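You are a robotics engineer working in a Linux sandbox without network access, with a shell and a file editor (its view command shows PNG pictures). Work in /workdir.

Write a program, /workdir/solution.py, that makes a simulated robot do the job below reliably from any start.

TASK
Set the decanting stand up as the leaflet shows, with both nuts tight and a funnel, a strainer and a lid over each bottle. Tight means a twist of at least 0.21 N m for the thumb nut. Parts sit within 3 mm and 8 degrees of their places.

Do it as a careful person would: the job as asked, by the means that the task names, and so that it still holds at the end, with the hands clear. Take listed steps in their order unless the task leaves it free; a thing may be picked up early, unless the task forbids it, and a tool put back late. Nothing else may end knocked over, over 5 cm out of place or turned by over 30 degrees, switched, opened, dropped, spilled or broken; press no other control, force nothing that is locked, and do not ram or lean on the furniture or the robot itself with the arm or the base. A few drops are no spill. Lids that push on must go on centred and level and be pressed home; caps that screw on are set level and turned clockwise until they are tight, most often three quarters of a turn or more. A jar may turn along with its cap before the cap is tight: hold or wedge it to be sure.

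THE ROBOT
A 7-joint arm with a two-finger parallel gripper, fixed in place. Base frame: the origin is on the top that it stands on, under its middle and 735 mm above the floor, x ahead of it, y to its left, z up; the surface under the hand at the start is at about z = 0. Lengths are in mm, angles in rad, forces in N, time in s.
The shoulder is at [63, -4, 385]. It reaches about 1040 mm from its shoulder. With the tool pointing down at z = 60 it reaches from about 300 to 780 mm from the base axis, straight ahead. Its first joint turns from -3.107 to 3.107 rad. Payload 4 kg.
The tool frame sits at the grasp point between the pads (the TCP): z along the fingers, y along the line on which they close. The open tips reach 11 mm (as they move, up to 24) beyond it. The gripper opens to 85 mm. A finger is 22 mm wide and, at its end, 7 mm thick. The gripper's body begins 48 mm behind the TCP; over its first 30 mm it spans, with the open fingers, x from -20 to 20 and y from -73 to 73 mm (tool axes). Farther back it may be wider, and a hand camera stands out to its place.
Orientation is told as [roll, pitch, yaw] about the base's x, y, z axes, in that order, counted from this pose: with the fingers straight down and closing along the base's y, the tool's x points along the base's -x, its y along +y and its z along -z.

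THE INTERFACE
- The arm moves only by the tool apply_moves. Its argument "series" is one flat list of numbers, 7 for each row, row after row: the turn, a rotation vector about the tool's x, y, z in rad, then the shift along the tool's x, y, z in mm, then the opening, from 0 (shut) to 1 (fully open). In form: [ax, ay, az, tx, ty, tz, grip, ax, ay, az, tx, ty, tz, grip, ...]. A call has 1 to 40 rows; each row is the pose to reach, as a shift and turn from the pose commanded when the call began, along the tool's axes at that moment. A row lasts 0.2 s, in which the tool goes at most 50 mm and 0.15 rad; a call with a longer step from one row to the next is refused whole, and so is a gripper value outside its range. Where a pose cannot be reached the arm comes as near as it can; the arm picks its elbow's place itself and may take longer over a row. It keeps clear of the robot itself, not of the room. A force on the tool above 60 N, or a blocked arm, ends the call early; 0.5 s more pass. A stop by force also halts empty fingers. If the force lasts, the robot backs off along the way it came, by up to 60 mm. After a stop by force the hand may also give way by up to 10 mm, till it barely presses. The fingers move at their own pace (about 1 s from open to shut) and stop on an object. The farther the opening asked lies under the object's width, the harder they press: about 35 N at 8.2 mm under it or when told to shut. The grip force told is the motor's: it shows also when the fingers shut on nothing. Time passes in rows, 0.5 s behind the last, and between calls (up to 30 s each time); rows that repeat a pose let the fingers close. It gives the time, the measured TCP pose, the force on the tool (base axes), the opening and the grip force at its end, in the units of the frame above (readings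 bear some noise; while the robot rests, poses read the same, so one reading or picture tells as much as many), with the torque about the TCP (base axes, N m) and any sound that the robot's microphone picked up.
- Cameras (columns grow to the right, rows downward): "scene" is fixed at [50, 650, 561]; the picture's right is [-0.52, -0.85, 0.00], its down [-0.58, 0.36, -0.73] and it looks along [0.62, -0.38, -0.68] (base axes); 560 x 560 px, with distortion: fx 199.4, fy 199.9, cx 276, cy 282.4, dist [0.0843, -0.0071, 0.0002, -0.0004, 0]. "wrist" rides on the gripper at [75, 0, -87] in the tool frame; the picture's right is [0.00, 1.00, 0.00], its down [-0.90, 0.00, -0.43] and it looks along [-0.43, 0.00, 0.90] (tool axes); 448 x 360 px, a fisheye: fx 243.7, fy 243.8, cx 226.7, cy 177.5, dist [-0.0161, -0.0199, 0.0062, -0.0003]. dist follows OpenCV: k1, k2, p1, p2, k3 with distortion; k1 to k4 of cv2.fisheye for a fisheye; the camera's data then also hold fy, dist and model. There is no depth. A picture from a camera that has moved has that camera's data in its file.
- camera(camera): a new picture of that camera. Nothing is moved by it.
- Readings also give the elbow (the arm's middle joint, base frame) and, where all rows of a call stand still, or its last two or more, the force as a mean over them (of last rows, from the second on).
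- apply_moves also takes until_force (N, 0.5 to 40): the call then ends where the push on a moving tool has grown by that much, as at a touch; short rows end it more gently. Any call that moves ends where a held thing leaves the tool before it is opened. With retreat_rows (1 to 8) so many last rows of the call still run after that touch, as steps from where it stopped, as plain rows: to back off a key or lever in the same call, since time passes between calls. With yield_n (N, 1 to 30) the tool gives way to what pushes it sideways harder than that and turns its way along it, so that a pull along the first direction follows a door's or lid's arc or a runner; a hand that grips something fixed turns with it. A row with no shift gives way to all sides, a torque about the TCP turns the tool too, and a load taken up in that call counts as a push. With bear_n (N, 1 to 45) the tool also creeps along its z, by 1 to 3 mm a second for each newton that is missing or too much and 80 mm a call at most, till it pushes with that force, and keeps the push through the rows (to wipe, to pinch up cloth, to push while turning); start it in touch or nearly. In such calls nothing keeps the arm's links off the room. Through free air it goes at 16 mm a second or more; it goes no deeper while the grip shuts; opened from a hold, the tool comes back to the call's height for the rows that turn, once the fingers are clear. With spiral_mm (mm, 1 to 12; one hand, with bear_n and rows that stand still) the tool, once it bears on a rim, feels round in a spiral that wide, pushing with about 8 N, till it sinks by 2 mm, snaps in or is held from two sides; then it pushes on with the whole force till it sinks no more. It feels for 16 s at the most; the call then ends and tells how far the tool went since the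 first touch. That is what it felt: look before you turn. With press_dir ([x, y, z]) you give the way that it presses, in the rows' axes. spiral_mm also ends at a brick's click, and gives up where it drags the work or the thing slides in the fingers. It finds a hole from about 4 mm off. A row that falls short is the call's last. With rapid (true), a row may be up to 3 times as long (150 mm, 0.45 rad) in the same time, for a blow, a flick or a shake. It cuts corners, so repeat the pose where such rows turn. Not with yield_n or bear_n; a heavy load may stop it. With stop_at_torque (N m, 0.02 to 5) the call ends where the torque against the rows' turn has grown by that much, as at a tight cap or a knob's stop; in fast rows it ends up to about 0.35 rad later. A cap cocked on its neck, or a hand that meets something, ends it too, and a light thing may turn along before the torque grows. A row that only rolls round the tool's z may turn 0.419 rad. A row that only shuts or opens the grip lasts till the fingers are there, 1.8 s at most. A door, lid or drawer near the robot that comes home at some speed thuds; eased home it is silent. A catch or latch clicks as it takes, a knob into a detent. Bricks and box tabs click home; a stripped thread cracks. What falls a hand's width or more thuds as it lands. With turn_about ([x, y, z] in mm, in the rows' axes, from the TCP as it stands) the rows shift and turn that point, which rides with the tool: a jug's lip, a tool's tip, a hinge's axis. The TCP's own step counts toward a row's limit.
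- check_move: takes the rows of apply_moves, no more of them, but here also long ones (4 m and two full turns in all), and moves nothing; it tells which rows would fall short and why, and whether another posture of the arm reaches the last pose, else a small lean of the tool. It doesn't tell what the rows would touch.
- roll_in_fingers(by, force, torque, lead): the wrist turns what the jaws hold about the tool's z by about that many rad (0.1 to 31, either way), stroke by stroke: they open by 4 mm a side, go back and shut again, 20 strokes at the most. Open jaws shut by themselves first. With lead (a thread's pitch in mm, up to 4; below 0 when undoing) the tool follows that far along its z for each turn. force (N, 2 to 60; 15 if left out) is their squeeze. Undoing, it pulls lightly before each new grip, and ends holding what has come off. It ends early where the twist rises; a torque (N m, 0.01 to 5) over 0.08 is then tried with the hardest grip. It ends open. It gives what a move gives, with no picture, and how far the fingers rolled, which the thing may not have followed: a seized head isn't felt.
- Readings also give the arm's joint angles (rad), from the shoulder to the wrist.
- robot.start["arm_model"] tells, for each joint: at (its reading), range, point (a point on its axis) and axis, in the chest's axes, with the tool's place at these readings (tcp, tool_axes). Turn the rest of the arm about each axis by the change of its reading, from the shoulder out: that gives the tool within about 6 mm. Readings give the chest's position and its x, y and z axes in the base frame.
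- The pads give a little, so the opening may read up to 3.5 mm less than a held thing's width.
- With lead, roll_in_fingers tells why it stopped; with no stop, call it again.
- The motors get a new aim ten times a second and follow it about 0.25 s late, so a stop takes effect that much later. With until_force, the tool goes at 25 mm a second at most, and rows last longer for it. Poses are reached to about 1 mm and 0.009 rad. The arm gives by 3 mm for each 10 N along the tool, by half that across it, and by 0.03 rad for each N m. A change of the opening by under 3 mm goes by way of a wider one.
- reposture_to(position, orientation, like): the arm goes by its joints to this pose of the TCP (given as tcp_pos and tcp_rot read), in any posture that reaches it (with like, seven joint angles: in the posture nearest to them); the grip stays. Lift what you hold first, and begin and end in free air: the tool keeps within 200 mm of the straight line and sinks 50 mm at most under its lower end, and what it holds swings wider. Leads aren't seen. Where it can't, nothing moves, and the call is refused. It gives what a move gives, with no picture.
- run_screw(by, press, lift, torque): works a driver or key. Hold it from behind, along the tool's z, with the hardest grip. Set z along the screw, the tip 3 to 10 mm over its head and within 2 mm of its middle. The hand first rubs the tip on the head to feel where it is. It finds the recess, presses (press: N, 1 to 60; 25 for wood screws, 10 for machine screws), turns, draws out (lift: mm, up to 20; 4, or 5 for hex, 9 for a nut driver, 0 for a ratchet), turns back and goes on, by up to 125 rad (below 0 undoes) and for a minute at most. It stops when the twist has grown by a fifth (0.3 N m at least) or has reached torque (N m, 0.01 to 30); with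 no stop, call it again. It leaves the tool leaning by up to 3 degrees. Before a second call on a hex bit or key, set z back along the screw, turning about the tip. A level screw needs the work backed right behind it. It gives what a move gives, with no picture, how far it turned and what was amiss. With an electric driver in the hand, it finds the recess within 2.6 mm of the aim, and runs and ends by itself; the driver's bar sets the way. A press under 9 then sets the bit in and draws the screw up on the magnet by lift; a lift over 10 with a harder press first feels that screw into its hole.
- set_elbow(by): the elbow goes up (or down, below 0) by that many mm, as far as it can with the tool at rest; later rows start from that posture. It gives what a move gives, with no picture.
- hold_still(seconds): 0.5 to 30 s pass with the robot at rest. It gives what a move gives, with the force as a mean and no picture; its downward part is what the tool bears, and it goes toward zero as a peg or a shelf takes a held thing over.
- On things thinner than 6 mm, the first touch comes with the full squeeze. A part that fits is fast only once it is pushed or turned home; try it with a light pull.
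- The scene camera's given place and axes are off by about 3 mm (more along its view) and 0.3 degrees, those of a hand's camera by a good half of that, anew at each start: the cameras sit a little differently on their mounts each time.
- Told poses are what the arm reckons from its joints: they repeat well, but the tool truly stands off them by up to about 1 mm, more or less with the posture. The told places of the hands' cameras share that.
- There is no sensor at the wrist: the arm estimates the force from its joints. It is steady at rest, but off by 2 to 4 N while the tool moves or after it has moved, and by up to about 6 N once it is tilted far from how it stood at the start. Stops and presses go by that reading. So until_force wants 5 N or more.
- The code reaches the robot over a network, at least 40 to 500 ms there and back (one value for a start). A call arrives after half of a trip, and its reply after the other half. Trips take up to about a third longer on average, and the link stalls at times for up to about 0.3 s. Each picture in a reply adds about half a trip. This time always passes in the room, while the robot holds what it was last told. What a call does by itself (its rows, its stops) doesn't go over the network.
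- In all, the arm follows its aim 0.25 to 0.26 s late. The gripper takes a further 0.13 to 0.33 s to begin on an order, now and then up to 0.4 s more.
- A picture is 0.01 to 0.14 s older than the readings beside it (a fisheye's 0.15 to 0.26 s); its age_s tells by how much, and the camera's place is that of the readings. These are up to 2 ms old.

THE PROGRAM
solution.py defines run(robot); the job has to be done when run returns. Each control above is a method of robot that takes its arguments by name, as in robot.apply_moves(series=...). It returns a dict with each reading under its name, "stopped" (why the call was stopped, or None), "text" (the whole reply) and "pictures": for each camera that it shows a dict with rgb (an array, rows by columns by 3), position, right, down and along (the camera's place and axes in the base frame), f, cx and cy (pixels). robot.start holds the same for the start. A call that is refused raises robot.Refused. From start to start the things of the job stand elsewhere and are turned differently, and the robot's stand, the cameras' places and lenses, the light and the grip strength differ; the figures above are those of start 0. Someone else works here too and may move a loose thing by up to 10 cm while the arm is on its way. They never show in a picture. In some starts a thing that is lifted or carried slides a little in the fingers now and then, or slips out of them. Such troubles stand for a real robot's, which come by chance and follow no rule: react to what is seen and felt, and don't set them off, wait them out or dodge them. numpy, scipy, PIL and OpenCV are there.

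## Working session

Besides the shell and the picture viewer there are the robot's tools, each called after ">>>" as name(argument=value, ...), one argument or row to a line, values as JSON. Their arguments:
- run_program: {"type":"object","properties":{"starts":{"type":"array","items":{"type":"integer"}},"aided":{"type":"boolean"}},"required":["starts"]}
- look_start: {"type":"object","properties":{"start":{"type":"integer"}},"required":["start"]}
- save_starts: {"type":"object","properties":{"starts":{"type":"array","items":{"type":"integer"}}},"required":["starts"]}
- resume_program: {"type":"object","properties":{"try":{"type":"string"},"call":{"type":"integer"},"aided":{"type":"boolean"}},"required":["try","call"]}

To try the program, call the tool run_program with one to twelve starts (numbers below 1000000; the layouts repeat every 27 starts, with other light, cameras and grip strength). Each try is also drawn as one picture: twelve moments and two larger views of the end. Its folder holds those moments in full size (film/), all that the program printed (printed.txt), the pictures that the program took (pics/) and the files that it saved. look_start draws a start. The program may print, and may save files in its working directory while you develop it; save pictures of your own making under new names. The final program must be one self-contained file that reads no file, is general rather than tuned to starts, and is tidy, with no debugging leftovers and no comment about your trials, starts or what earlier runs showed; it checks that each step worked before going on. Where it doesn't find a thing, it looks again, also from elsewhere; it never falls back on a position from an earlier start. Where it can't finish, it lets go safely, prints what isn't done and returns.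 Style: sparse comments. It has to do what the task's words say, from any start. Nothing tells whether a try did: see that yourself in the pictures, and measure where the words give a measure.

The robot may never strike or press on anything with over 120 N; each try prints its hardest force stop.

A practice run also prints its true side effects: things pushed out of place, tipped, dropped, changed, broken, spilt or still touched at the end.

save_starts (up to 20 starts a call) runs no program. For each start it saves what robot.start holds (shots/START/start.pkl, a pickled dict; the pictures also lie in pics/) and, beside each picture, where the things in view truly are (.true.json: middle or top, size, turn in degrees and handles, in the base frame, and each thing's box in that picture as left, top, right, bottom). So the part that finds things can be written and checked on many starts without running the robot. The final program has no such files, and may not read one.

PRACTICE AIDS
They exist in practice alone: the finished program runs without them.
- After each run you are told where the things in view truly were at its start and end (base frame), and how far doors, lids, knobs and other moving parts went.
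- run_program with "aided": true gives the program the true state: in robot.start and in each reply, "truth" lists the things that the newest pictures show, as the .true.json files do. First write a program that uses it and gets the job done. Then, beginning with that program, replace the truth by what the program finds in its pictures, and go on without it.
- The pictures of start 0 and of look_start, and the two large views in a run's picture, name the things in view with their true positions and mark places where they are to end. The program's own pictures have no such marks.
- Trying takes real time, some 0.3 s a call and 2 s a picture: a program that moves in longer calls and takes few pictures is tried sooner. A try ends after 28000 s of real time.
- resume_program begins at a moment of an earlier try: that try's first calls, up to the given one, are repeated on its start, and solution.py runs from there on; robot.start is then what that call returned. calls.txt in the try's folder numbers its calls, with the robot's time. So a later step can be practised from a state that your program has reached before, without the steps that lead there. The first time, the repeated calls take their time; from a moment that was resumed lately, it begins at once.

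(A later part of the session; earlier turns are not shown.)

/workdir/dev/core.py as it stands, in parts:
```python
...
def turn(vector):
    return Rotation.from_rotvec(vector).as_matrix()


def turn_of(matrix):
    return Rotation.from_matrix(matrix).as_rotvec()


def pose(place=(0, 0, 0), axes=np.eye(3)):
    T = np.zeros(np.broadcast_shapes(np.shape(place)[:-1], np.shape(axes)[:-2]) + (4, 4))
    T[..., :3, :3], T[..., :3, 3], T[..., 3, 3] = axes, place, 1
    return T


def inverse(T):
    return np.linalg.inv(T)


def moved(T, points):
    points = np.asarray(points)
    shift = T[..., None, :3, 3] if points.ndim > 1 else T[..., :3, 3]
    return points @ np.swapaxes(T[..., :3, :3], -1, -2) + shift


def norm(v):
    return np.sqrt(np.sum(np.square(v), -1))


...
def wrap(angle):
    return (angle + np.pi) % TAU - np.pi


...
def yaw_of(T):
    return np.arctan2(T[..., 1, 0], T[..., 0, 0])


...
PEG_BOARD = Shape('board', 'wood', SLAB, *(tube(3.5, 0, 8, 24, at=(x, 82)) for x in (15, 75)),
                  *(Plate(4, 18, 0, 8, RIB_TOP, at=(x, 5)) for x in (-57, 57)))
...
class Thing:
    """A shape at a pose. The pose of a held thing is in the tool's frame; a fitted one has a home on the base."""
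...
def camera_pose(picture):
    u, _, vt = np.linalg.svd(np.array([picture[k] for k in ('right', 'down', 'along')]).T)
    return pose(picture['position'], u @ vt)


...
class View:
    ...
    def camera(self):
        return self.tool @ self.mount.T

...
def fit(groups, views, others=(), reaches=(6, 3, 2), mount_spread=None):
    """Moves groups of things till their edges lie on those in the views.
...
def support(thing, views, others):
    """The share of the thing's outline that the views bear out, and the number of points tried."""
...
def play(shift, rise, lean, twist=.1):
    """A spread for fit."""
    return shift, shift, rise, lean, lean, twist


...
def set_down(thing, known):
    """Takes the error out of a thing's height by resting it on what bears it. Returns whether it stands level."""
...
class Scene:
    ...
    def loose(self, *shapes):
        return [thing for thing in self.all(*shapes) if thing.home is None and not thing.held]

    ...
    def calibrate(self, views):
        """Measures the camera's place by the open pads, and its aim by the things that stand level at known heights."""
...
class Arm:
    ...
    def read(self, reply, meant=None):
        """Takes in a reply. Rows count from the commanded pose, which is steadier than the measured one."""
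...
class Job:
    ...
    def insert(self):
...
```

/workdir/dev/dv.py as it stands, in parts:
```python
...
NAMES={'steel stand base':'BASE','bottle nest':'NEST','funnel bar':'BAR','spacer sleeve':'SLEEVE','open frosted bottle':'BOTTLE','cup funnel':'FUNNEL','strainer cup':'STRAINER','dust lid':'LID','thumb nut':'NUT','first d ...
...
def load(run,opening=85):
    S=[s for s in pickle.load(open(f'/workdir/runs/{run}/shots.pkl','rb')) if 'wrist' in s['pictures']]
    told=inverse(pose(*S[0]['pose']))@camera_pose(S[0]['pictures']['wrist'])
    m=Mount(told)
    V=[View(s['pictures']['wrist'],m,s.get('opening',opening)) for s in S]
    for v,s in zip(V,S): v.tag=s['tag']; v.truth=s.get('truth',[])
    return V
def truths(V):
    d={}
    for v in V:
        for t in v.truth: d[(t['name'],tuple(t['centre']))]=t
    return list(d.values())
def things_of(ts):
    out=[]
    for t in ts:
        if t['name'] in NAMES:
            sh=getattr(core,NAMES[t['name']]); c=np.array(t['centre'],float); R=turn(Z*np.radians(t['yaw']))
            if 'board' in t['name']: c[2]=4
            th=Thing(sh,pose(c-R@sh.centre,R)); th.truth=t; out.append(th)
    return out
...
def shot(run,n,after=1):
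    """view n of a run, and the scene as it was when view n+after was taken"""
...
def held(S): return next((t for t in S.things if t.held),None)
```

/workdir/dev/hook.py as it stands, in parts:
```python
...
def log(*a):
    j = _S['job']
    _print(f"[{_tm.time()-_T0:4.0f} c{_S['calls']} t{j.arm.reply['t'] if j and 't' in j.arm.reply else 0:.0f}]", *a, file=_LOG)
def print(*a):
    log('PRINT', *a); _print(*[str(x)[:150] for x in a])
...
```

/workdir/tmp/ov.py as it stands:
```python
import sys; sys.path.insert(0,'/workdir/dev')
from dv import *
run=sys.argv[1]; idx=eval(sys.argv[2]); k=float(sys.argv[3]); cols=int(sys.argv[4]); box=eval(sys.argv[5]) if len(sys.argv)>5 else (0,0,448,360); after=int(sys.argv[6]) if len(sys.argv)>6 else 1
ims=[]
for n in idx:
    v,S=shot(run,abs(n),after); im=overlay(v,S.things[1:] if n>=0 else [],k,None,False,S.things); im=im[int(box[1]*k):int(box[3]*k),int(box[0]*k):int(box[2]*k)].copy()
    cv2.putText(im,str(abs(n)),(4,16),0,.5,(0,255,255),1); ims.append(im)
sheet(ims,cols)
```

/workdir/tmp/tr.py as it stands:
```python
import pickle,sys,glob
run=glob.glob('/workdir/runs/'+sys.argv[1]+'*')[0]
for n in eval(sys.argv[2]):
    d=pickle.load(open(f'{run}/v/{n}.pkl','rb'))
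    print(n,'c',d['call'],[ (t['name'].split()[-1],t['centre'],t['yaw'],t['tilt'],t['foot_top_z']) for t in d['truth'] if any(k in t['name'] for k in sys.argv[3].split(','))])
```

```bash
cd /workdir && export OPENBLAS_NUM_THREADS=1 && cat > tmp/g4.py <<'E'
import sys,glob; sys.path.insert(0,'/workdir/dev')
from dv import *
inv={v:k for k,v in NAMES.items()}
def tru(v,th,c):
    k=next(k for k in inv if getattr(core,k) is th.shape); C=[np.array(t['centre']) for t in v.truth if t['name']==inv[k]]
    return min(C,key=lambda x:norm(x-c)) if C else c*np.nan
for run in sys.argv[1:]:
    N=len(glob.glob(f'/workdir/runs/{run}/v/*.pkl')); print(run); was=False
    for n in range(19,N):
        d=pickle.load(open(f'/workdir/runs/{run}/v/{n}.pkl','rb')); h=[i for i,t in enumerate(d['things']) if t[2]]
        if h and not was:
            v,S=shot(run,n-1,0); nm=d['things'][h[0]][0]; sh=getattr(core,nm)
            p=min(S.loose(sh),key=lambda t:norm(t.centre-v.tool[:3,3])); lev=turn(Z*yaw_of(v.tool)); tr=tru(v,p,p.centre); out=[]
            T0=p.T.copy()
            for k in (n-3,n-2,n-1):
                w,_=shot(run,k,0); p.T=T0.copy(); fit([([p],play(3,.02,.0005,.01))],[w],S.things,(4,3,2)); out.append(((p.centre-tr)@lev)[:2].round(1)); out.append('d%.0f y%.0f'%(norm(w.eye-p.centre),np.degrees(wrap(yaw_of(w.tool)-yaw_of(v.tool)))))
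            print(n,f'{nm:8}','yaw%4.0f'%np.degrees(yaw_of(v.tool)),'brg%4.0f'%np.degrees(np.arctan2(tr[1],tr[0]-60)),'z%.1f'%(p.centre-tr)[2],*out,'heldx%.1f'%d['things'][h[0]][1][0,3])
        was=bool(h)
E
python3 tmp/g4.py 017_start22 017_start11 017_start4
```

```text
017_start22
22 NEST     yaw  90 brg  74 z-0.9 [ 1.1 -0.4] d220 y-149 [ 0.9 -0.7] d221 y-149 [0.8 0.6] d184 y0 heldx0.6
27 BOTTLE   yaw  40 brg  41 z0.3 [0.9 1. ] d220 y2 [1.3 1.2] d221 y2 [1.2 1.2] d181 y0 heldx-0.5
32 BOTTLE   yaw  29 brg  24 z0.2 [0.8 1.2] d220 y-5 [0.8 1.4] d221 y-5 [0.9 1.7] d181 y0 heldx0.0
37 SLEEVE   yaw  80 brg  76 z-0.3 [1.3 0.4] d221 y-48 [1.4 0.4] d221 y-48 [0.9 0.6] d207 y0 heldx-0.2
42 SLEEVE   yaw  80 brg  84 z0.0 [1.5 0.3] d219 y-40 [1.  0.3] d221 y-40 [1.1 0.6] d207 y0 heldx0.3
47 BAR      yaw  90 brg  86 z-0.8 [0.8 0.1] d222 y-4 [0.8 0.2] d221 y-4 [0.8 0.3] d178 y0 heldx1.5
52 NUT      yaw 100 brg 101 z0.0 [1.3 0. ] d221 y-0 [ 1.  -0.3] d219 y-0 [1.3 0.2] d181 y0 heldx-0.1
58 NUT      yaw 110 brg 113 z0.2 [1. 0.] d222 y3 [ 1.4 -0.4] d219 y3 [1.2 0.4] d181 y0 heldx-0.5
64 FUNNEL   yaw  10 brg  14 z0.3 [-0.2  1.5] d219 y3 [0.2 2.2] d221 y3 [0. 2.] d196 y0 heldx-0.1
69 FUNNEL   yaw  10 brg  10 z-0.2 [-0.1  1.2] d220 y-0 [0.3 1.3] d222 y-0 [-0.4  1.4] d195 y0 heldx0.0
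74 STRAINER yaw  40 brg  39 z-0.2 [0.7 0.4] d219 y-1 [1.2 1.3] d220 y-1 [0.9 1.5] d190 y0 heldx-0.2
79 STRAINER yaw  30 brg  35 z-0.3 [1.3 0.9] d218 y5 [1.4 1.4] d219 y5 [1.6 1.1] d191 y0 heldx-9.7
84 STRAINER yaw 110 brg 107 z-0.2 [ 0.5 -0.6] d219 y-3 [ 0.8 -0.1] d220 y-3 [1.  0.2] d190 y0 heldx0.1
89 LID      yaw  30 brg  26 z-0.3 [1.2 1.2] d220 y-48 [1.2 1.9] d221 y-48 [0.9 1.9] d188 y0 heldx3.1
94 LID      yaw  20 brg  17 z-0.4 [0.9 1.2] d220 y-2 [0.9 0.9] d221 y-3 [1.3 1.4] d189 y0 heldx-3.5
017_start11
22 NEST     yaw 127 brg  55 z-1.0 [-0.5 -0.4] d224 y154 [-0.2 -0.8] d223 y154 [-0.8 -1.2] d184 y0 heldx-0.0
27 BOTTLE   yaw  10 brg   8 z0.1 [ 1.6 -0.4] d221 y-2 [ 1.  -0.3] d221 y-2 [ 1.3 -0.8] d189 y0 heldx-0.3
32 BOTTLE   yaw  21 brg  16 z-0.2 [ 1.9 -1. ] d221 y-5 [ 1.3 -1.1] d222 y-5 [ 1.6 -1.2] d181 y0 heldx-0.3
37 SLEEVE   yaw  90 brg  90 z-0.2 [-0.5  0.1] d222 y-44 [-0.1 -0.7] d221 y-44 [-0.3 -0.9] d207 y0 heldx0.1
42 SLEEVE   yaw  99 brg  99 z-0.4 [-0.4 -0.2] d222 y-45 [-0.  -0.5] d221 y-45 [ 0.1 -0.7] d206 y0 heldx0.1
47 BAR      yaw  89 brg 104 z-0.4 [-0.6 -0.8] d223 y-77 [-0.6 -1.3] d222 y-77 [-0.5 -1.2] d177 y0 heldx0.9
54 NUT      yaw 100 brg 107 z-0.0 [-0.8 -1.2] d221 y7 [ 0.3 -1.1] d220 y7 [-0.3 -1.3] d180 y0 heldx-0.3
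60 NUT      yaw 110 brg 115 z-0.0 [-0.8 -1. ] d222 y5 [ 0.2 -0.6] d220 y5 [-0.1 -0.9] d180 y0 heldx0.3
66 FUNNEL   yaw  20 brg  18 z-0.2 [ 2.1 -0.5] d222 y-3 [ 1.4 -0.3] d223 y-3 [ 1.6 -0.7] d197 y0 heldx0.2
71 FUNNEL   yaw  40 brg  38 z-0.2 [ 1.1 -1.1] d222 y-2 [ 0.5 -0.8] d221 y-2 [ 0.8 -1.1] d196 y0 heldx0.1
76 STRAINER yaw  20 brg  35 z-0.2 [ 1.5 -0.7] d221 y15 [ 0.6 -0.3] d222 y15 [ 0.8 -1.1] d191 y0 heldx0.2
81 STRAINER yaw  30 brg  32 z-0.2 [ 1. -1.] d223 y2 [ 0.6 -0.4] d224 y2 [ 0.7 -1.3] d191 y0 heldx-0.1
86 LID      yaw  40 brg  43 z-0.2 [ 0.8 -0.8] d222 y-43 [ 0.3 -0.4] d222 y-43 [ 1.  -0.4] d187 y0 heldx-0.3
91 LID      yaw  30 brg  27 z-0.4 [ 1.1 -0.1] d223 y-2 [ 0.7 -0.4] d222 y-2 [ 0.9 -0.5] d187 y0 heldx-0.4
017_start4
22 NEST     yaw  90 brg  85 z-0.2 [0.2 0.8] d256 y-48 [-0.1  0.4] d255 y-48 [-0.4  0.5] d179 y0 heldx-0.1
27 BOTTLE   yaw  30 brg  35 z0.6 [-1.  -0.6] d217 y5 [-1.   0.2] d217 y5 [-1.2  0. ] d176 y0 heldx-0.6
32 BOTTLE   yaw  20 brg  22 z0.3 [-1.3 -0.6] d216 y2 [-1.2 -0.3] d218 y1 [-1.7  0. ] d176 y0 heldx0.2
37 SLEEVE   yaw  80 brg  83 z0.5 [ 0.  -0.5] d218 y47 [ 0.5 -0.8] d218 y47 [0.  0.3] d202 y0 heldx0.1
42 SLEEVE   yaw  90 brg  91 z0.4 [0.2 0.8] d219 y-43 [-0.   0.3] d216 y-43 [0.1 0. ] d202 y0 heldx-0.2
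47 BAR      yaw  90 brg  94 z0.1 [0.2 0.6] d218 y-87 [0.1 0.2] d217 y-87 [-0.5  0.5] d173 y0 heldx0.9
52 NUT      yaw -50 brg  46 z0.2 [-0.5 -0.5] d255 y96 [-1.3 -0.4] d256 y96 [-1.7 -0.3] d175 y0 heldx-0.4
58 NUT      yaw 100 brg 103 z0.2 [-0.1  0.5] d217 y4 [-0.2 -0.2] d217 y3 [-0.3  0.1] d176 y0 heldx-0.3
64 FUNNEL   yaw  30 brg  27 z0.2 [-1.6 -0.2] d216 y-3 [-1.3  0.3] d218 y-3 [-1.2  0.1] d191 y0 heldx-0.0
69 FUNNEL   yaw  50 brg  51 z0.1 [-0.5  0.8] d216 y-44 [-0.9  0.5] d217 y-44 [-0.9  0.2] d193 y0 heldx-10.1
82 STRAINER yaw  10 brg  11 z-0.2 [-1.2 -0.7] d216 y1 [-0.9  0. ] d217 y1 [-1.3 -0.4] d185 y0 heldx-0.1
87 STRAINER yaw  20 brg  21 z-0.2 [-1.6 -0.2] d216 y1 [-1.6  0.2] d217 y1 [-1.9  0.1] d185 y0 heldx0.0
92 LID      yaw  60 brg  63 z-0.4 [ 0.5 -0.9] d219 y47 [ 0.1 -1. ] d218 y47 [-0.2 -0.1] d182 y0 heldx-0.3
97 LID      yaw  30 brg  31 z-0.2 [-1.   0.9] d216 y-43 [-0.7  1.2] d218 y-43 [-1.  1.] d184 y0 heldx-3.4
```

```bash
cd /workdir && export OPENBLAS_NUM_THREADS=1 && cat > tmp/g5.py <<'E'
import sys,glob; sys.path.insert(0,'/workdir/dev')
from dv import *
for run in ('009_start10','009_start13','010_start12','010_start2','010_start7'):
    S=[s for s in pickle.load(open(f'/workdir/runs/{run}/shots.pkl','rb')) if 'wrist' in s['pictures']]
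    M=np.array([inverse(pose(*s['pose']))@camera_pose(s['pictures']['wrist']) for s in S])
    st=pickle.load(open(f"shots/{run.split('start')[1]}/start.pkl",'rb'))
    class R: start=st
    a=Arm(R)
    print(run,len(S),'start',a.mount.told[:3,3],'first',M[0,:3,3],'mean',M[:,:3,3].mean(0),'sd',M[:,:3,3].std(0),'rot',1000*turn_of(M[:,:3,:3]@a.mount.told[:3,:3].T).mean(0))
for run in ('017_start22','017_start11','017_start4'):
    d=pickle.load(open(f'runs/{run}/v/22.pkl','rb')); print(run,d['told'][:3,3],d['pic']['position'],d['pic'].get('age_s'))
print(open('runs/017_start22/log.txt').read().count('x'))
E
python3 tmp/g5.py; grep -E " take " runs/017_start22/log.txt | sed -E 's/^\[[^]]*\]//; s/\[v.*-> True//; s/q\[.*//' | head -8
```

```text
009_start10 14 start [ 75.4  -0.8 -87.9] first [ 75.04   0.48 -87.99] mean [ 74.98   0.67 -87.69] sd [0.44 0.36 0.21] rot [-1.15 -1.61 -0.8 ]
009_start13 14 start [ 75.42  -0.7  -87.85] first [ 74.53  -0.5  -88.22] mean [ 74.59   0.43 -87.96] sd [0.32 0.65 0.26] rot [ 0.55 -2.2   0.06]
010_start12 14 start [ 75.2  -0.7 -87.6] first [ 74.42  -0.33 -88.12] mean [ 74.69   0.39 -87.89] sd [0.23 0.35 0.18] rot [ 0.08  0.56 -0.43]
010_start2 14 start [ 74.4   -0.17 -87.8 ] first [ 75.5    0.98 -88.02] mean [ 75.68   0.71 -87.75] sd [0.52 0.29 0.23] rot [-0.65 -1.45  1.29]
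010_start7 15 start [ 75.8    0.72 -88.  ] first [ 76.38  -0.76 -87.22] mean [ 75.31  -0.8  -87.79] sd [0.49 0.3  0.33] rot [-0.05  1.56  0.11]
017_start22 [ 74.83   0.95 -87.95] [394.4 270.2 161.3] 0.199
017_start11 [ 74.2  -0.7 -88.1] [222.1 432.3 160.6] 0.229
017_start4 [ 75.9    0.52 -88.  ] [287.  372.8 160.9] 0.162
12
 take nest@[130.6 253.   15.1]  tool [129.9 252.6  63.1]t0 o41.6 lean0 
 take bottle@[502.1 392.6  48.3]  tool [502.5 392.4  92.7]t0 o28.1 lean0 
 take bottle@[615.1 252.6  48.2]  tool [614.9 252.4  92.8]t0 o28.1 lean0 
 take sleeve@[159.8 413.4  58.7]  tool [160.1 413.5 130.8]t0 o17.6 lean0 
 take sleeve@[100.1 413.4  59. ]  tool [100.4 413.2 130.9]t0 o17.6 lean0 
 take bar@[ 84.8 335.8  20.2]  tool [ 84.3 337.2  61.5]t9 o44.4 lean9 
 take nut@[-21.  437.1  15. ]  tool [-21.5 437.5  58.7]t0 o28.1 lean0 
 take nut@[-106.2  394.2    7.2]  tool [-105.8  395.3   51.5]t0 o29.1 lean0 
```

```bash
cd /workdir && export OPENBLAS_NUM_THREADS=1 && cat > tmp/g5.py <<'E'
import sys,glob; sys.path.insert(0,'/workdir/dev')
from dv import *
for run in ('009_start10','010_start2','010_start7'):
    S=[s for s in pickle.load(open(f'/workdir/runs/{run}/shots.pkl','rb')) if 'wrist' in s['pictures']]
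    R0=None; print(run)
    for s in S:
        T=pose(*s['pose']); C=camera_pose(s['pictures']['wrist']); M=inverse(T)@C
        if R0 is None: R0=M[:3,:3]
        print(T[:3,3].round(0),'yaw%4.0f'%np.degrees(yaw_of(T)),'tool',M[:3,3]-[75,0,-87.8],'world',T[:3,:3]@(M[:3,3]-[75,0,-87.8]),'rot',(1000*turn_of(M[:3,:3]@R0.T)).round(1))
print({k:v for k,v in s['pictures']['wrist'].items() if k!='rgb'})
E
python3 tmp/g5.py
```

```text
009_start10
[421. 175. 380.] yaw  26 tool [ 0.04  0.48 -0.19] world [ 0.15 -0.47  0.18] rot [0. 0. 0.]
[ 436. -137.  379.] yaw -20 tool [0.19 0.54 0.18] world [ 0.06 -0.59 -0.06] rot [-1.6 -0.3 -1.9]
[ 224. -364.  379.] yaw -66 tool [0.85 0.4  0.5 ] world [ 0.04 -1.06  0.01] rot [-1.6  1.4 -2.2]
[ 545. -350.  244.] yaw -36 tool [ 0.29  0.7  -0.26] world [-0.24 -0.69  0.34] rot [-2.5  2.6 -1.1]
[ 655. -220.  242.] yaw -20 tool [ 0.18  0.96 -0.12] world [-0.22 -0.95  0.17] rot [-0.9  2.1 -0.7]
[ 592. -130.  252.] yaw -13 tool [0.08 1.1  0.04] world [-0.18 -1.09 -0.02] rot [-1.9  0.4 -0.6]
[ 467. -265.  255.] yaw -33 tool [0.41 0.45 0.26] world [ 0.11 -0.62 -0.22] rot [-3.6  0.1 -2.6]
[ 353. -155.  256.] yaw -27 tool [0.24 1.32 0.07] world [-0.4  -1.29 -0.05] rot [-2.3 -0.9 -0.5]
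[491. -26. 256.] yaw  -4 tool [-0.49  0.87  0.24] world [-0.52 -0.84 -0.28] rot [-3.  -0.3 -2.4]
[378.  77. 257.] yaw  14 tool [-0.2   0.9   0.29] world [ 0.05 -0.91 -0.32] rot [-1.3 -1.2  0.1]
[292. -62. 256.] yaw -15 tool [0.15 0.76 0.34] world [-0.02 -0.78 -0.32] rot [-3.3  0.  -1.6]
[272. 178. 255.] yaw  40 tool [-0.74  0.78  0.18] world [-0.05 -1.06 -0.25] rot [-1.2 -0.7  0.8]
[171. 280. 256.] yaw  69 tool [-0.71  0.21 -0.12] world [-0.07 -0.74  0.05] rot [-0.6 -1.2 -0.5]
[ 36. 239. 256.] yaw  96 tool [-0.53 -0.1   0.16] world [-0.05 -0.52 -0.21] rot [ 0.6 -0.2  1. ]
010_start2
[ 29. 398. 379.] yaw  95 tool [ 0.5   0.98 -0.22] world [0.96 0.39 0.45] rot [0. 0. 0.]
[206. 373. 381.] yaw  69 tool [0.48 0.9  0.4 ] world [ 1.07  0.24 -0.09] rot [ 0.6 -0.6  0.7]
[429. 156. 380.] yaw  23 tool [1.11 0.01 0.27] world [1.   0.41 0.35] rot [-0.9  0.2  0.3]
[653. 135. 245.] yaw  13 tool [1.42 0.65 0.27] world [ 1.54 -0.31  0.16] rot [-0.4  0.3 -0.6]
[638. 303. 240.] yaw  27 tool [1.14 0.81 0.34] world [ 1.42 -0.18  0.15] rot [-0.2 -0.8  0. ]
[528. 320. 250.] yaw  34 tool [ 0.94  0.38 -0.15] world [0.95 0.19 0.34] rot [ 0.1  0.6 -1.4]
[544. 145. 256.] yaw  17 tool [1.23 0.43 0.03] world [ 1.3  -0.05  0.09] rot [-1.1 -0.7  0.2]
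[385. 142. 256.] yaw  23 tool [1.   0.54 0.32] world [ 1.16 -0.09 -0.21] rot [-0.9 -0.1 -0.2]
[392. 332. 256.] yaw  45 tool [ 0.52  0.86 -0.07] world [ 0.97 -0.25  0.12] rot [0.5 0.3 0.2]
[240. 325. 256.] yaw  61 tool [0.76 0.85 0.06] world [1.11 0.25 0.02] rot [-0.2 -0.5 -0.3]
[248. 149. 256.] yaw  38 tool [0.74 0.67 0.19] world [ 1.   -0.06 -0.12] rot [-0.2 -0.7  0. ]
[ 92. 322. 256.] yaw  84 tool [ 0.39  1.15 -0.18] world [1.18 0.26 0.22] rot [1.6 0.8 0. ]
[-54. 324. 256.] yaw 109 tool [-0.16  0.99 -0.23] world [1.   0.15 0.22] rot [ 0.8  1.5 -0.6]
[-70. 289. 256.] yaw 114 tool [-0.56  0.7  -0.28] world [ 0.88 -0.24  0.22] rot [-0.4  1.1  0.1]
010_start7
[ 28. 398. 380.] yaw  95 tool [ 1.38 -0.76  0.58] world [-0.88  1.42  0.23] rot [0. 0. 0.]
[322. 304. 380.] yaw  49 tool [ 0.55 -1.25  0.24] world [-0.56  1.27  0.08] rot [ 0.2  0.5 -1.3]
[458.  23. 380.] yaw   3 tool [-0.1  -1.12 -0.14] world [-0.23  1.11  0.06] rot [-0.2  0.3  0.9]
[673. 178. 241.] yaw  16 tool [-0.31 -0.79 -0.62] world [-0.71  0.62  0.47] rot [0.4 1.8 1. ]
[654. 340. 238.] yaw  30 tool [-0.25 -0.75  0.14] world [-0.5   0.57 -0.24] rot [0.3 0.1 1.1]
[545. 356. 246.] yaw  36 tool [ 0.15 -0.64  0.03] world [-0.26  0.61  0.01] rot [1.  1.1 1.3]
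[570. 190. 252.] yaw  20 tool [ 0.11 -0.53 -0.72] world [-0.18  0.5   0.73] rot [-0.1  2.2  2.4]
[421. 190. 256.] yaw  28 tool [-0.03 -0.52 -0.19] world [-0.28  0.44  0.19] rot [0.5 0.5 2. ]
[427. 381. 256.] yaw  46 tool [ 0.05 -0.94 -0.02] world [-0.64  0.68  0.02] rot [0.3 2.5 1.5]
[273. 376. 256.] yaw  60 tool [ 0.35 -0.84  0.01] world [-0.56  0.72  0.02] rot [-0.2 -0.   0.7]
[267. 183. 255.] yaw  42 tool [ 0.31 -1.52 -0.05] world [-0.8   1.33  0.09] rot [-2.4  0.4  1.6]
[138. 228. 256.] yaw  71 tool [ 0.2  -0.82  0.31] world [-0.7   0.49 -0.28] rot [-0.1 -0.8  1.9]
[125. 374. 255.] yaw  80 tool [ 0.22 -0.63  0.14] world [-0.58  0.34 -0.12] rot [-0.8  0.2  0.6]
[-23. 373. 256.] yaw 103 tool [ 0.68 -0.43  0.38] world [-0.57  0.6  -0.31] rot [ 0.4 -1.7  1.4]
[-37. 276. 256.] yaw 109 tool [ 1.36 -0.44  0.02] world [-0.86  1.13  0.12] rot [ 0.7 -1.6  1.3]
{'position': array([-59.3, 338.8, 351.3]), 'right': array([ 0.94,  0.33, -0.  ]), 'down': array([ 0.31, -0.89,  0.33]), 'along': array([ 0.11, -0.32, -0.94]), 'f': 243.7, 'cx': 226.7, 'cy': 177.5, 'fy': 243.8, 'dist': array([-0.02, -0.02,  0.01, -0.  ]), 'model': 'fisheye', 'age_s': 0.228}
```

```bash
cd /workdir && export OPENBLAS_NUM_THREADS=1 && cat > tmp/g6.py <<'E'
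import sys,glob; sys.path.insert(0,'/workdir/dev')
from dv import *
for run in ('017_start22','017_start11','017_start4'):
    N=len(glob.glob(f'/workdir/runs/{run}/v/*.pkl')); T=[]
    for n in range(N):
        d=pickle.load(open(f'/workdir/runs/{run}/v/{n}.pkl','rb')); T.append(camera_pose(d['pic'])@inverse(d['told']))
    D=[inverse(a)@b for a,b in zip(T,T[1:])]; D=np.array([d for d in D if abs(abs(d[1,3])-120)<3 and norm(d[[0,2],3])<4])
    e=D[:,:3,3].copy(); s=np.sign(e[:,1]); e[:,1]=abs(e[:,1])-120
    print(run,len(D),'mean',e.mean(0),'sd',e.std(0),'rot sd',1000*turn_of(D[:,:3,:3]).std(0),'mean',1000*(turn_of(D[:,:3,:3])*s[:,None]).mean(0))
print(repr(d['pic']['right'].tolist()),d['pic']['position'].tolist())
E
python3 tmp/g6.py
```

```text
017_start22 15 mean [-0.05  0.13  0.06] sd [0.54 0.53 0.53] rot sd [2.81 1.59 2.15] mean [-0.17  0.09  0.51]
017_start11 14 mean [-0.09 -0.13 -0.01] sd [0.5  0.28 0.65] rot sd [2.65 0.91 2.47] mean [-0.72  0.5   1.2 ]
017_start4 17 mean [-0.07 -0.04 -0.12] sd [0.53 0.42 0.67] rot sd [2.39 1.7  1.3 ] mean [ 0.28  0.21 -0.39]
[0.8377, -0.546, 0.0062] [333.3, 332.7, 341.6]
```

```bash
cd /workdir && export OPENBLAS_NUM_THREADS=1 && cat > tmp/g7.py <<'E'
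import sys,glob; sys.path.insert(0,'/workdir/dev')
from dv import *
for run in ('009_start10','010_start2','010_start7'):
    S=[s for s in pickle.load(open(f'/workdir/runs/{run}/shots.pkl','rb')) if 'wrist' in s['pictures']]
    V=load(run); A=[pose(*s['pose']) for s in S]; C=[camera_pose(s['pictures']['wrist']) for s in S]
    M=np.array([inverse(a)@c for a,c in zip(A,C)]); told=pose([75,0,-87.8],Rotation.from_matrix(M[:,:3,:3]).mean().as_matrix())
    for name,tools in (('tcp',A),('cam',[c@inverse(told) for c in C]),('old',[v.tool for v in V])):
        for v,T in zip(V,tools): v.tool=T
        m=V[0].mount; m.T=told.copy()
        sc=Scene(); sc.things+=[t for t in things_of(truths(V)) if t.truth['tilt']==0 and t.shape is not PEG_BOARD]
        for t in sc.things[1:]:
            if t.shape.colour!='wood': set_down(t,sc.things)
        sc.calibrate(V); sc.calibrate(V); M0=m.T.copy(); E=[]
        for v in V[3:]:
            fit([(sc.things[1:],play(1e-3,1e-3,1e-6,1e-6))],[v],sc.things,(3,2),play(1,.01,1e-5,1e-5)); E.append((m.T@inverse(M0))[:2,3]); m.T=M0.copy()
        print(run,name,'resid',np.std(E,0),'mount',(M0@inverse(told))[:3,3],1000*turn_of(M0[:3,:3]@told[:3,:3].T))
E
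python3 tmp/g7.py
```

```text
009_start10 tcp resid [0.18 0.27] mount [-0.33  1.31 -0.98] [ 1.31 -1.4  -0.52]
009_start10 cam resid [0.52 0.38] mount [-0.32  1.29 -0.98] [ 0.89 -2.32 -0.91]
009_start10 old resid [0.53 0.42] mount [-0.32  1.32 -0.98] [ 2.21 -2.84 -0.37]
010_start2 tcp resid [0.43 0.35] mount [2.14 0.2  2.45] [1.26 2.79 3.15]
010_start2 cam resid [0.39 0.32] mount [2.14 0.2  2.45] [1.39 1.58 3.47]
010_start2 old resid [0.37 0.43] mount [2.14 0.17 2.46] [0.83 1.51 1.88]
010_start7 tcp resid [0.27 0.37] mount [ 0.79 -0.73 -2.53] [-0.48 -1.13  0.41]
010_start7 cam resid [0.3  0.39] mount [ 0.79 -0.77 -2.53] [-1.02 -1.16 -0.88]
010_start7 old resid [0.4  0.41] mount [ 0.78 -0.77 -2.54] [ 0.48  1.32 -1.54]
```

```bash
cd /workdir && export OPENBLAS_NUM_THREADS=1; grep -n -A16 "install funnel" runs/017_start4/log.txt | tail -16 | cut -c1-170; python3 tmp/tr.py 017_start4 'range(71,82)' strainer; python3 tmp/ov.py 017_start4 '[73,74,75,76,77,78,79,80,81]' 1.1 3
```

```text
171-[1148 c305 t906] measure strainer@[662.8 135.6  14.5] [v71 v72] -> True strainer@[660.1 137.7  14.8] 0.68
172-[1161 c313 t920] take strainer@[660.1 137.7  14.8] [v71 v72] [[[252.  300.4 126. ]t0 0] [[313.7 296.4 126. ]t0 0]] -> True tool [660.1 137.4  70.4]t0 o35.7 lean0 q[0.
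173-[1165 c315 t920] apply_moves stopped in row 13: the held thing left the tool; the commanded pose is [546.8, 315.1, 192.0] F [-1.2, 2.6, 0.0]
174-[1165 c315 t924] travel short [252.4 300.7 218.5]t0 [546.8 315.1 192. ]t0 296 [0.567, 0.836, -0.009, 1.29, 0.007, 1.014, -0.267]
175-[1165 c315 t924] install strainer SETBACK the strainer slipped out of the fingers
176-[1165 c315 t924] PRINT Setback: the strainer slipped out of the fingers
177-[1165 c315 t924] lose strainer@[-0.5  0.  30. ] [546.8 315.1 192. ] -> None 
178-[1167 c316 t926] recover  -> None 
179-[1173 c320 t930] measure strainer@[726.8 214.2  14.5] [v74 v75] -> True strainer@[725.7 214.4  14.8] 0.68
180-[1180 c324 t937] take strainer@[725.7 214.4  14.8] [v74 v75] [[[252.  300.4 126. ]t0 0] [[313.7 296.4 126. ]t0 0]] SETBACK the strainer is not where it was
181-[1180 c324 t937] install strainer SETBACK the strainer is not where it was
182-[1180 c324 t937] PRINT Setback: the strainer is not where it was
183-[1181 c325 t939] recover  -> None 
184-[1186 c329 t943] lose strainer@[725.7 214.4  14.8] -> None 
185-[1186 c329 t943] measure strainer@[725.7 214.4  14.8] [v77 v78] -> False strainer@[725.7 214.4  14.8] 0.07
186-[1193 c333 t948] measure strainer@[725.1 126.9  14.3] [v79 v80] -> True strainer@[725.1 127.4  14.8] 0.67
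71 c 303 [('cup', [727.0, 215.0, 15.0], 86.0, 0, [0.0, 29.0]), ('cup', [661.0, 138.0, 15.0], -2.0, 0, [0.0, 29.0])]
72 c 305 [('cup', [727.0, 215.0, 15.0], 86.0, 0, [0.0, 29.0]), ('cup', [661.0, 138.0, 15.0], -2.0, 0, [0.0, 29.0])]
73 c 309 [('cup', [727.0, 215.0, 15.0], 86.0, 0, [0.0, 29.0]), ('cup', [661.0, 138.0, 15.0], -2.0, 0, [0.0, 29.0])]
74 c 318 [('cup', [727.0, 215.0, 15.0], 86.0, 0, [0.0, 29.0]), ('cup', [636.0, 225.0, 23.0], -2.0, 0, [8.0, 37.0])]
75 c 320 [('cup', [727.0, 215.0, 15.0], 86.0, 0, [0.0, 29.0]), ('cup', [636.0, 225.0, 23.0], -2.0, 0, [8.0, 37.0])]
76 c 324 [('cup', [726.0, 128.0, 15.0], 86.0, 0, [0.0, 29.0]), ('cup', [636.0, 225.0, 23.0], -2.0, 0, [8.0, 37.0])]
77 c 327 [('cup', [726.0, 128.0, 15.0], 86.0, 0, [0.0, 29.0]), ('cup', [636.0, 225.0, 23.0], -2.0, 0, [8.0, 37.0])]
78 c 329 [('cup', [726.0, 128.0, 15.0], 86.0, 0, [0.0, 29.0]), ('cup', [636.0, 225.0, 23.0], -2.0, 0, [8.0, 37.0])]
79 c 331 [('cup', [726.0, 128.0, 15.0], 86.0, 0, [0.0, 29.0]), ('cup', [636.0, 225.0, 23.0], -2.0, 0, [8.0, 37.0])]
80 c 333 [('cup', [726.0, 128.0, 15.0], 86.0, 0, [0.0, 29.0]), ('cup', [636.0, 225.0, 23.0], -2.0, 0, [8.0, 37.0])]
81 c 337 [('cup', [726.0, 128.0, 15.0], 86.0, 0, [0.0, 29.0]), ('cup', [636.0, 225.0, 23.0], -2.0, 0, [8.0, 37.0])]
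```

View /workdir/tmp/a.png

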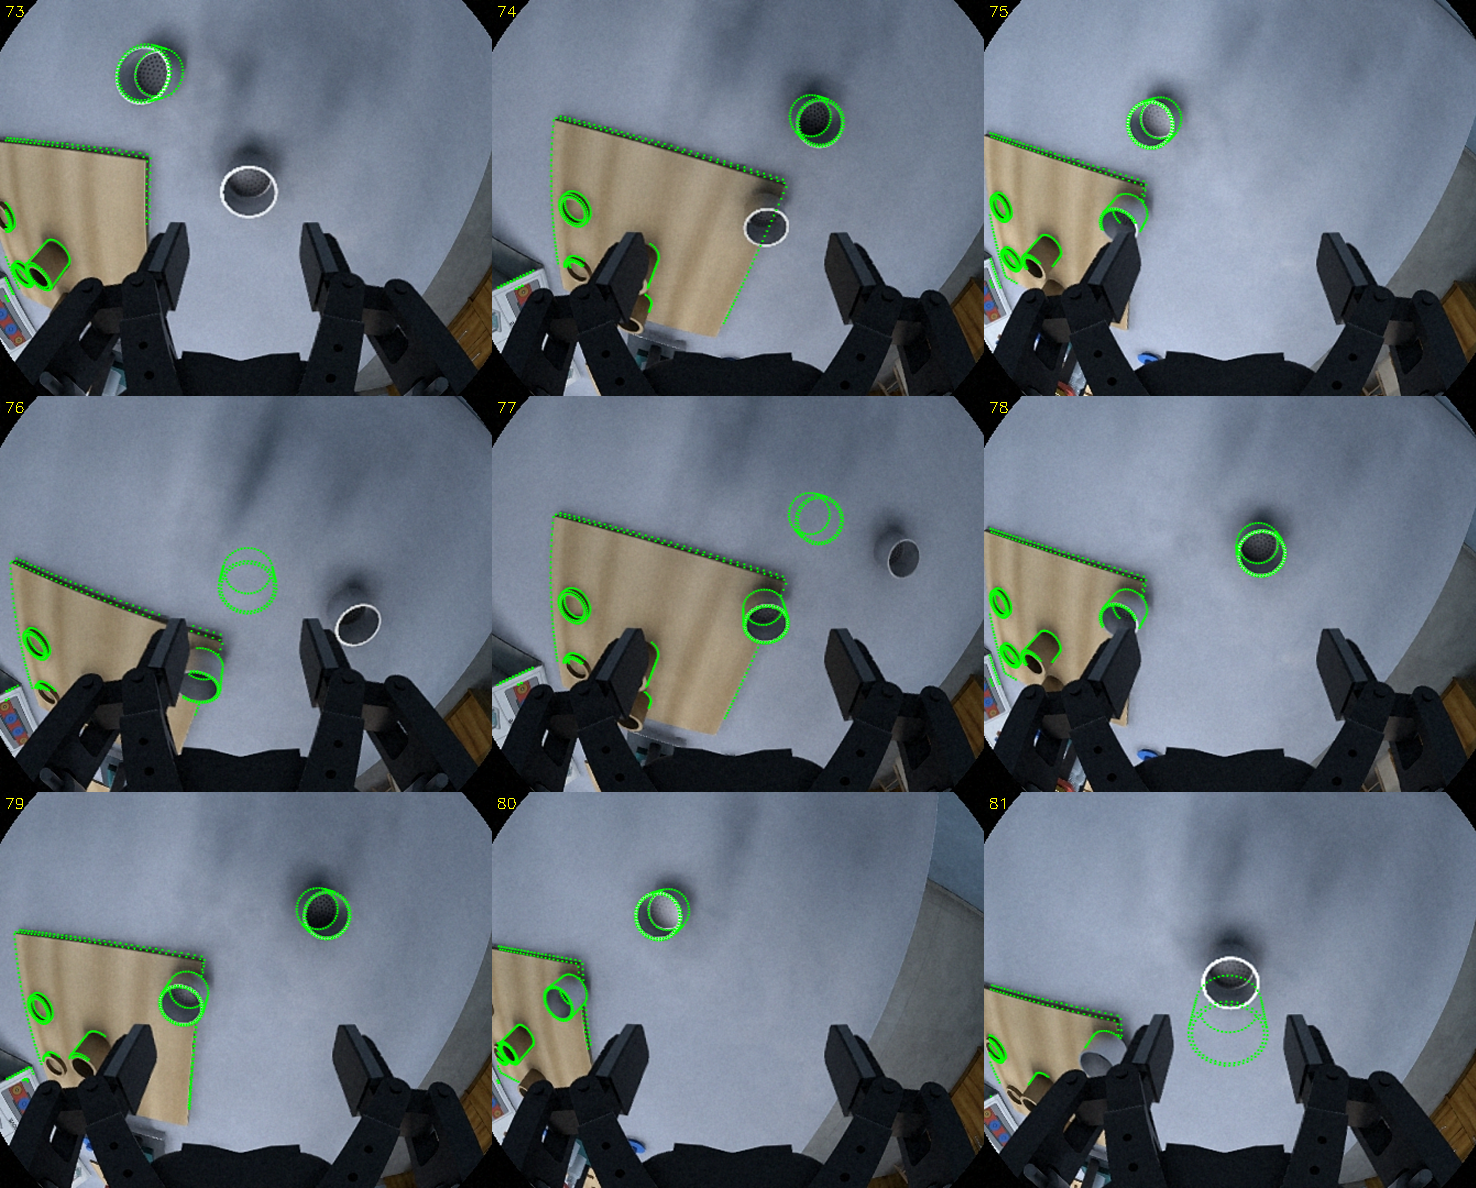

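```bash
cd /workdir && export OPENBLAS_NUM_THREADS=1 && cat > tmp/g8.py <<'E'
import sys,glob; sys.path.insert(0,'/workdir/dev')
from dv import *
for run in sys.argv[1:]:
    N=len(glob.glob(f'/workdir/runs/{run}/v/*.pkl')); print(run)
    for n in range(19,N):
        d=pickle.load(open(f'/workdir/runs/{run}/v/{n}.pkl','rb'))
        if not any(t[2] for t in d['things']): continue
        v,S=shot(run,n,0); ld=held(S); others=[t for t in S.things if t is not ld]; T0=ld.T.copy()
        def trial(lean,spread,reaches):
            th=Thing(ld.shape,pose(axes=turn(Y*lean))@T0,held=True); fit([([th],spread)],[v],others,reaches); return support(th,[v],others)[0],th.T
        a=trial(0,(1.2,1,.4,.005,.01,.015),(4,2,2)); b=max((trial(l,(4,1,4,.02,.15,.03),(9,5,3,2)) for l in (0,-.2,.2)),key=lambda t:t[0])
        f=lambda r:'%.2f '%r[0]+str((moved(r[1],ld.shape.centre)-moved(T0,ld.shape.centre)).round(1))+' %4.1f'%np.degrees(turn_of(r[1][:3,:3]@T0[:3,:3].T)[1])
        tl=[(t['tilt']) for t in v.truth if t['name'] in NAMES and getattr(core,NAMES[t['name']]) is ld.shape and norm(t['centre']-moved(v.tool@T0,ld.shape.centre))<12]
        print(n,f'{ld.shape.name:8}',f(a),'|',f(b),tl)
E
python3 tmp/g8.py 017_start11 017_start4
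```

```text
017_start11
22 nest     0.68 [-0.8  0.  -0.2] -0.3 | 0.70 [-0.8 -0.  -0.3] -0.8 [0]
27 bottle   0.64 [-2.1 -0.1 -0.2] -0.2 | 0.64 [-1.9 -0.1 -0.6] -0.5 [0]
32 bottle   0.60 [-2.3  0.1 -0.2] -0.5 | 0.61 [-2.1  0.  -0.7] -0.8 [0]
37 sleeve   0.79 [-0.5 -0.1  0. ] -0.3 | 0.79 [-0.9 -0.1  0.6] -0.3 [0]
42 sleeve   0.65 [-1.2 -0.1 -0.2]  0.4 | 0.69 [-0.6 -0.2 -1.3]  0.3 [0]
47 bar      0.75 [-0.6  0.1 -0.5] -2.3 | 0.83 [-0.9  0.3 -0.3] -4.3 [4]
48 bar      0.79 [-0.2  0.   0. ] -1.2 | 0.81 [-0.5  0.1  0.2] -2.3 [2]
49 bar      0.78 [-0.2  0.  -0.1] -1.4 | 0.81 [-0.4 -0.   0.1] -2.6 [3]
54 nut      0.60 [-1.4 -0.1 -0. ]  0.1 | 0.68 [-1.7  0.   0.4]  2.8 [1]
60 nut      0.64 [-0.3  0.1  0.1]  0.1 | 0.66 [-0.7  0.1  0.7]  1.1 [0]
66 funnel   0.66 [-2.2  0.1 -0. ] -0.2 | 0.68 [-2.9 -0.   0.5] -0.8 [0]
71 funnel   0.64 [-1.9  0.1 -0.2] -0.5 | 0.65 [-2.4  0.2 -0. ] -1.3 [1]
76 strainer 0.72 [-1.   0.1  0.3] -0.1 | 0.73 [-2.   0.1  1.9] -0.6 [1]
81 strainer 0.72 [-1.3 -0.   0.1] -0.2 | 0.70 [-1.7  0.   0.7] -0.4 [0]
86 lid      0.53 [-0.8 -0.   0.1]  0.0 | 0.55 [-1.6 -0.1  1.3] -0.2 [0]
91 lid      0.52 [-0.8 -0.1  0.1]  0.1 | 0.58 [-2.1 -0.   2.2] -1.3 [0]
017_start4
22 nest     0.80 [-0.2  0.1  0. ] -0.1 | 0.80 [-0.2  0.1  0. ] -0.2 [0]
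27 bottle   0.69 [0.4 0.1 0. ] -0.0 | 0.69 [0.4 0.1 0.1] -0.0 [0]
32 bottle   0.68 [ 0.5  0.1 -0.2]  0.1 | 0.70 [ 1.   0.1 -0.9] -0.2 [0]
37 sleeve   0.79 [-0.6  0.1 -0. ] -0.2 | 0.81 [-0.4  0.1 -0.5] -0.5 [1]
42 sleeve   0.71 [0.6 0.  0.2] -0.3 | 0.74 [-0.3 -0.   1.6]  0.1 [0]
47 bar      0.83 [-0.4  0.1 -0.1]  0.0 | 0.84 [-0.4 -0.1 -0.1] -0.0 [1]
52 nut      0.72 [1.  0.1 0.1]  0.0 | 0.74 [-0.   0.1  1.5] -1.9 [0]
58 nut      0.65 [-0.2  0.   0.1]  0.0 | 0.74 [-0.4 -0.   0.2]  2.8 [1]
64 funnel   0.60 [0.3 0.1 0.2] -0.3 | 0.61 [-0.3  0.   0.9] -0.7 [0]
69 funnel   0.53 [-0.1 -0.1 -0. ]  0.3 | 0.53 [ 1.4 -0.  -1.1]  4.3 [4]
82 strainer 0.76 [0.7 0.  0.2]  0.1 | 0.76 [ 0.5 -0.   0.7]  0.1 [0]
87 strainer 0.73 [0.2 0.  0.1]  0.0 | 0.73 [0.1 0.  0.3] -0.0 [0]
92 lid      0.59 [-0.1  0.2  0.1]  0.0 | 0.58 [-0.5  0.2  0.8] -0.2 [0]
97 lid      0.63 [ 0.8 -0.1  0.2] -0.0 | 0.66 [ 0.3 -0.1  1.1] -0.9 [0]
```

```bash
cd /workdir && cat > solution.py <<'E'
import numpy as np
def run(robot):
    def nut():
        r = robot.camera(camera='wrist')
        return [(t['name'][-4:], t['centre'], t['yaw']) for t in r.get('truth', []) if 'nut' in t['name'] and t['centre'][2] > 100 or 'base' in t['name']], sorted(r)
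    def show(tag, r):
        print(tag, 'yaw', r['tcp_rot'][2], 'M', r['moment'], 'F', r['contact_force'], 'o', r['opening'], r['stopped'], [l for l in r['text'].split('\n') if 'sound' in l or 'roll' in l])
    print(list(robot.start)); n, keys = nut(); print(n, keys)
    show('rest', robot.hold_still(seconds=1))
    r = robot.roll_in_fingers(by=3, force=15, torque=.3, lead=1.25); show('again.3', r); print(nut()[0])
    show('shut', robot.apply_moves(series=[0,0,0,0,0,0,0]*2))
    for k in range(14):
        r = robot.apply_moves(series=[0,0,.012,0,0,0,0]*3); show(k, r)
        if k % 3 == 2: print(nut()[0])
    show('open', robot.apply_moves(series=[0,0,0,0,0,0,.5]*2)); print(nut()[0])
    for tq in (.4, .4, .6):
        r = robot.roll_in_fingers(by=3, force=15, torque=tq, lead=1.25); show(tq, r); print(nut()[0])
E
sed -n '264,269p' runs/017_start22/calls.txt
```

```text
264 532.0 s roll_in_fingers
265 592.7 s roll_in_fingers
266 648.1 s roll_in_fingers
267 649.8 s apply_moves
268 651.5 s apply_moves
269 659.0 s apply_moves
```

>>> resume_program(
  try="017_start22",
  call=267,
  aided=true,
)

```text
start 22: the program ran to its end; ended at 685 s after 31 calls; force stops 0; side effects: none; picture: runs/018_start22/film.png
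truly, at the start (base frame, mm): steel stand base middle [336.0, 313.0, 70.0], turned 52.0 degrees; bottle nest middle [130.0, 252.0, 16.0], turned 0.0 degrees; funnel bar middle [85.0, 335.0, 21.0], turned 0.0 degrees; spacer sleeve middle [160.0, 412.0, 59.0], turned 0.0 degrees; open frosted bottle middle [502.0, 391.0, 48.0], turned 32.0 degrees; cup funnel middle [650.0, 106.0, 31.0], turned -179.0 degrees; strainer cup middle [587.0, 432.0, 23.0], turned -29.0 degrees; dust lid middle [768.0, 222.0, 11.0], turned 124.0 degrees; spacer sleeve middle [100.0, 412.0, 59.0], turned 0.0 degrees; open frosted bottle middle [615.0, 251.0, 48.0], turned -84.0 degrees; cup funnel middle [486.0, 103.0, 31.0], turned -153.0 degrees; strainer cup middle [724.0, 461.0, 15.0], turned 7.0 degrees; dust lid middle [326.0, 130.0, 11.0], turned 80.0 degrees; thumb nut middle [-106.0, 393.0, 7.0], turned 33.0 degrees; thumb nut middle [-21.0, 436.0, 15.0], turned -107.0 degrees; second decanting stand parts board middle [595.0, 330.0, 25.0], turned 0.0 degrees
truly, at the end (base frame, mm): steel stand base middle [335.0, 313.0, 70.0], turned 52.0 degrees; bottle nest middle [335.0, 313.0, 18.0], turned -128.0 degrees; funnel bar middle [335.0, 313.0, 120.0], turned -128.0 degrees; spacer sleeve middle [285.0, 248.0, 65.0], turned -25.0 degrees; cup funnel middle [650.0, 106.0, 31.0], turned -179.0 degrees; strainer cup middle [587.0, 432.0, 23.0], turned -29.0 degrees; dust lid middle [768.0, 222.0, 11.0], turned 124.0 degrees; spacer sleeve middle [385.0, 378.0, 65.0], turned -38.0 degrees; open frosted bottle middle [354.0, 338.0, 54.0], turned -68.0 degrees; cup funnel middle [486.0, 103.0, 31.0], turned -153.0 degrees; strainer cup middle [724.0, 461.0, 15.0], turned 7.0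 degrees; dust lid middle [326.0, 130.0, 11.0], turned 80.0 degrees; thumb nut middle [-106.0, 393.0, 7.0], turned 33.0 degrees; thumb nut middle [285.0, 248.0, 131.0], turned -165.0 degrees; first decanting stand parts board middle [85.0, 330.0, 12.0], turned 0.0 degrees; decanting stand leaflet middle [317.0, 583.0, 133.0], turned -1.0 degrees
35.0, 313.0, 70.0], 52.0), (' nut', [285.0, 248.0, 131.0], -165.0)] ['pictures', 'stopped', 'taken', 'text', 'truth']
rest yaw 1.468 M [-0.14, -0.19, 0.01] F [-1.1, 0.0, 0.9] o 42.4 None []
again.3 yaw 1.468 M [-0.19, -0.21, 0.0] F [-1.1, 0.1, 1.3] o 0.0 the jaws are shut, and hold nothing ['fingers rolled: 0.0']
[('base', [335.0, 313.0, 70.0], 52.0), (' nut', [285.0, 248.0, 131.0], -165.0)]
shut yaw 1.468 M [-0.19, -0.17, 0.01] F [-0.8, 0.0, 1.2] o 0.0 None []
0 yaw 1.452 M [-0.14, -0.2, 0.14] F [-1.0, -0.7, 1.3] o 0.0 None []
1 yaw 1.443 M [-0.11, -0.22, 0.14] F [-1.5, -0.4, 1.4] o 0.0 None []
2 yaw 1.426 M [-0.08, -0.12, 0.0] F [-0.9, 0.1, 0.6] o 0.0 None []
[('base', [335.0, 313.0, 70.0], 52.0), (' nut', [285.0, 248.0, 131.0], -165.0)]
3 yaw 1.417 M [-0.04, -0.28, -0.02] F [-1.5, -0.9, 1.1] o 0.0 None []
4 yaw 1.403 M [-0.12, -0.37, 0.03] F [-2.8, -0.6, 0.8] o 0.0 None []
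5 yaw 1.395 M [0.03, -0.25, -0.03] F [-1.9, -0.8, 0.8] o 0.0 None []
[('base', [335.0, 313.0, 70.0], 52.0), (' nut', [285.0, 248.0, 131.0], -165.0)]
6 yaw 1.379 M [-0.29, -0.19, 0.04] F [-1.5, 1.3, 1.6] o 0.0 None []
7 yaw 1.37 M [-0.13, -0.02, 0.06] F [-0.3, 0.5, 1.4] o 0.0 None []
8 yaw 1.355 M [-0.19, -0.02, 0.07] F [-0.1, 0.6, -0.1] o 0.0 None []
[('base', [335.0, 313.0, 70.0], 52.0), (' nut', [285.0, 248.0, 131.0], -165.0)]
9 yaw 1.346 M [-0.2, -0.09, 0.0] F [0.1, 1.2, 0.1] o 0.0 None []
10 yaw 1.332 M [-0.23, -0.18, 0.08] F [-0.6, 1.4, 0.2] o 0.0 None []
11 yaw 1.323 M [-0.28, -0.15, 0.03] F [-0.3, 1.3, 1.3] o 0.0 None []
[('base', [335.0, 313.0, 70.0], 52.0), (' nut', [285.0, 248.0, 131.0], -165.0)]
12 yaw 1.307 M [-0.15, -0.24, 0.16] F [-1.4, 1.2, 0.3] o 0.0 None []
13 yaw 1.299 M [-0.16, -0.13, 0.08] F [-0.8, 1.3, 0.3] o 0.0 None []
open yaw 1.298 M [-0.11, -0.06, 0.16] F [-0.5, 0.0, 0.8] o 42.4 None []
[('base', [335.0, 313.0, 70.0], 52.0), (' nut', [285.0, 248.0, 131.0], -165.0)]
0.4 yaw 1.298 M [-0.16, -0.13, 0.16] F [-0.8, 0.2, 0.6] o 0.0 the jaws are shut, and hold nothing ['fingers rolled: 0.0']
[('base', [335.0, 313.0, 70.0], 52.0), (' nut', [285.0, 248.0, 131.0], -165.0)]
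0.4 yaw 1.298 M [-0.12, -0.18, 0.2] F [-1.2, 0.1, 0.7] o 0.0 the jaws are shut, and hold nothing ['fingers rolled: 0.0']
[('base', [335.0, 313.0, 70.0], 52.0), (' nut', [285.0, 248.0, 131.0], -165.0)]
0.6 yaw 1.298 M [-0.19, -0.18, 0.22] F [-1.2, 0.4, 1.0] o 0.0 the jaws are shut, and hold nothing ['fingers rolled: 0.0']
[('base', [335.0, 313.0, 70.0], 52.0), (' nut', [285.0, 248.0, 131.0], -165.0)]
```

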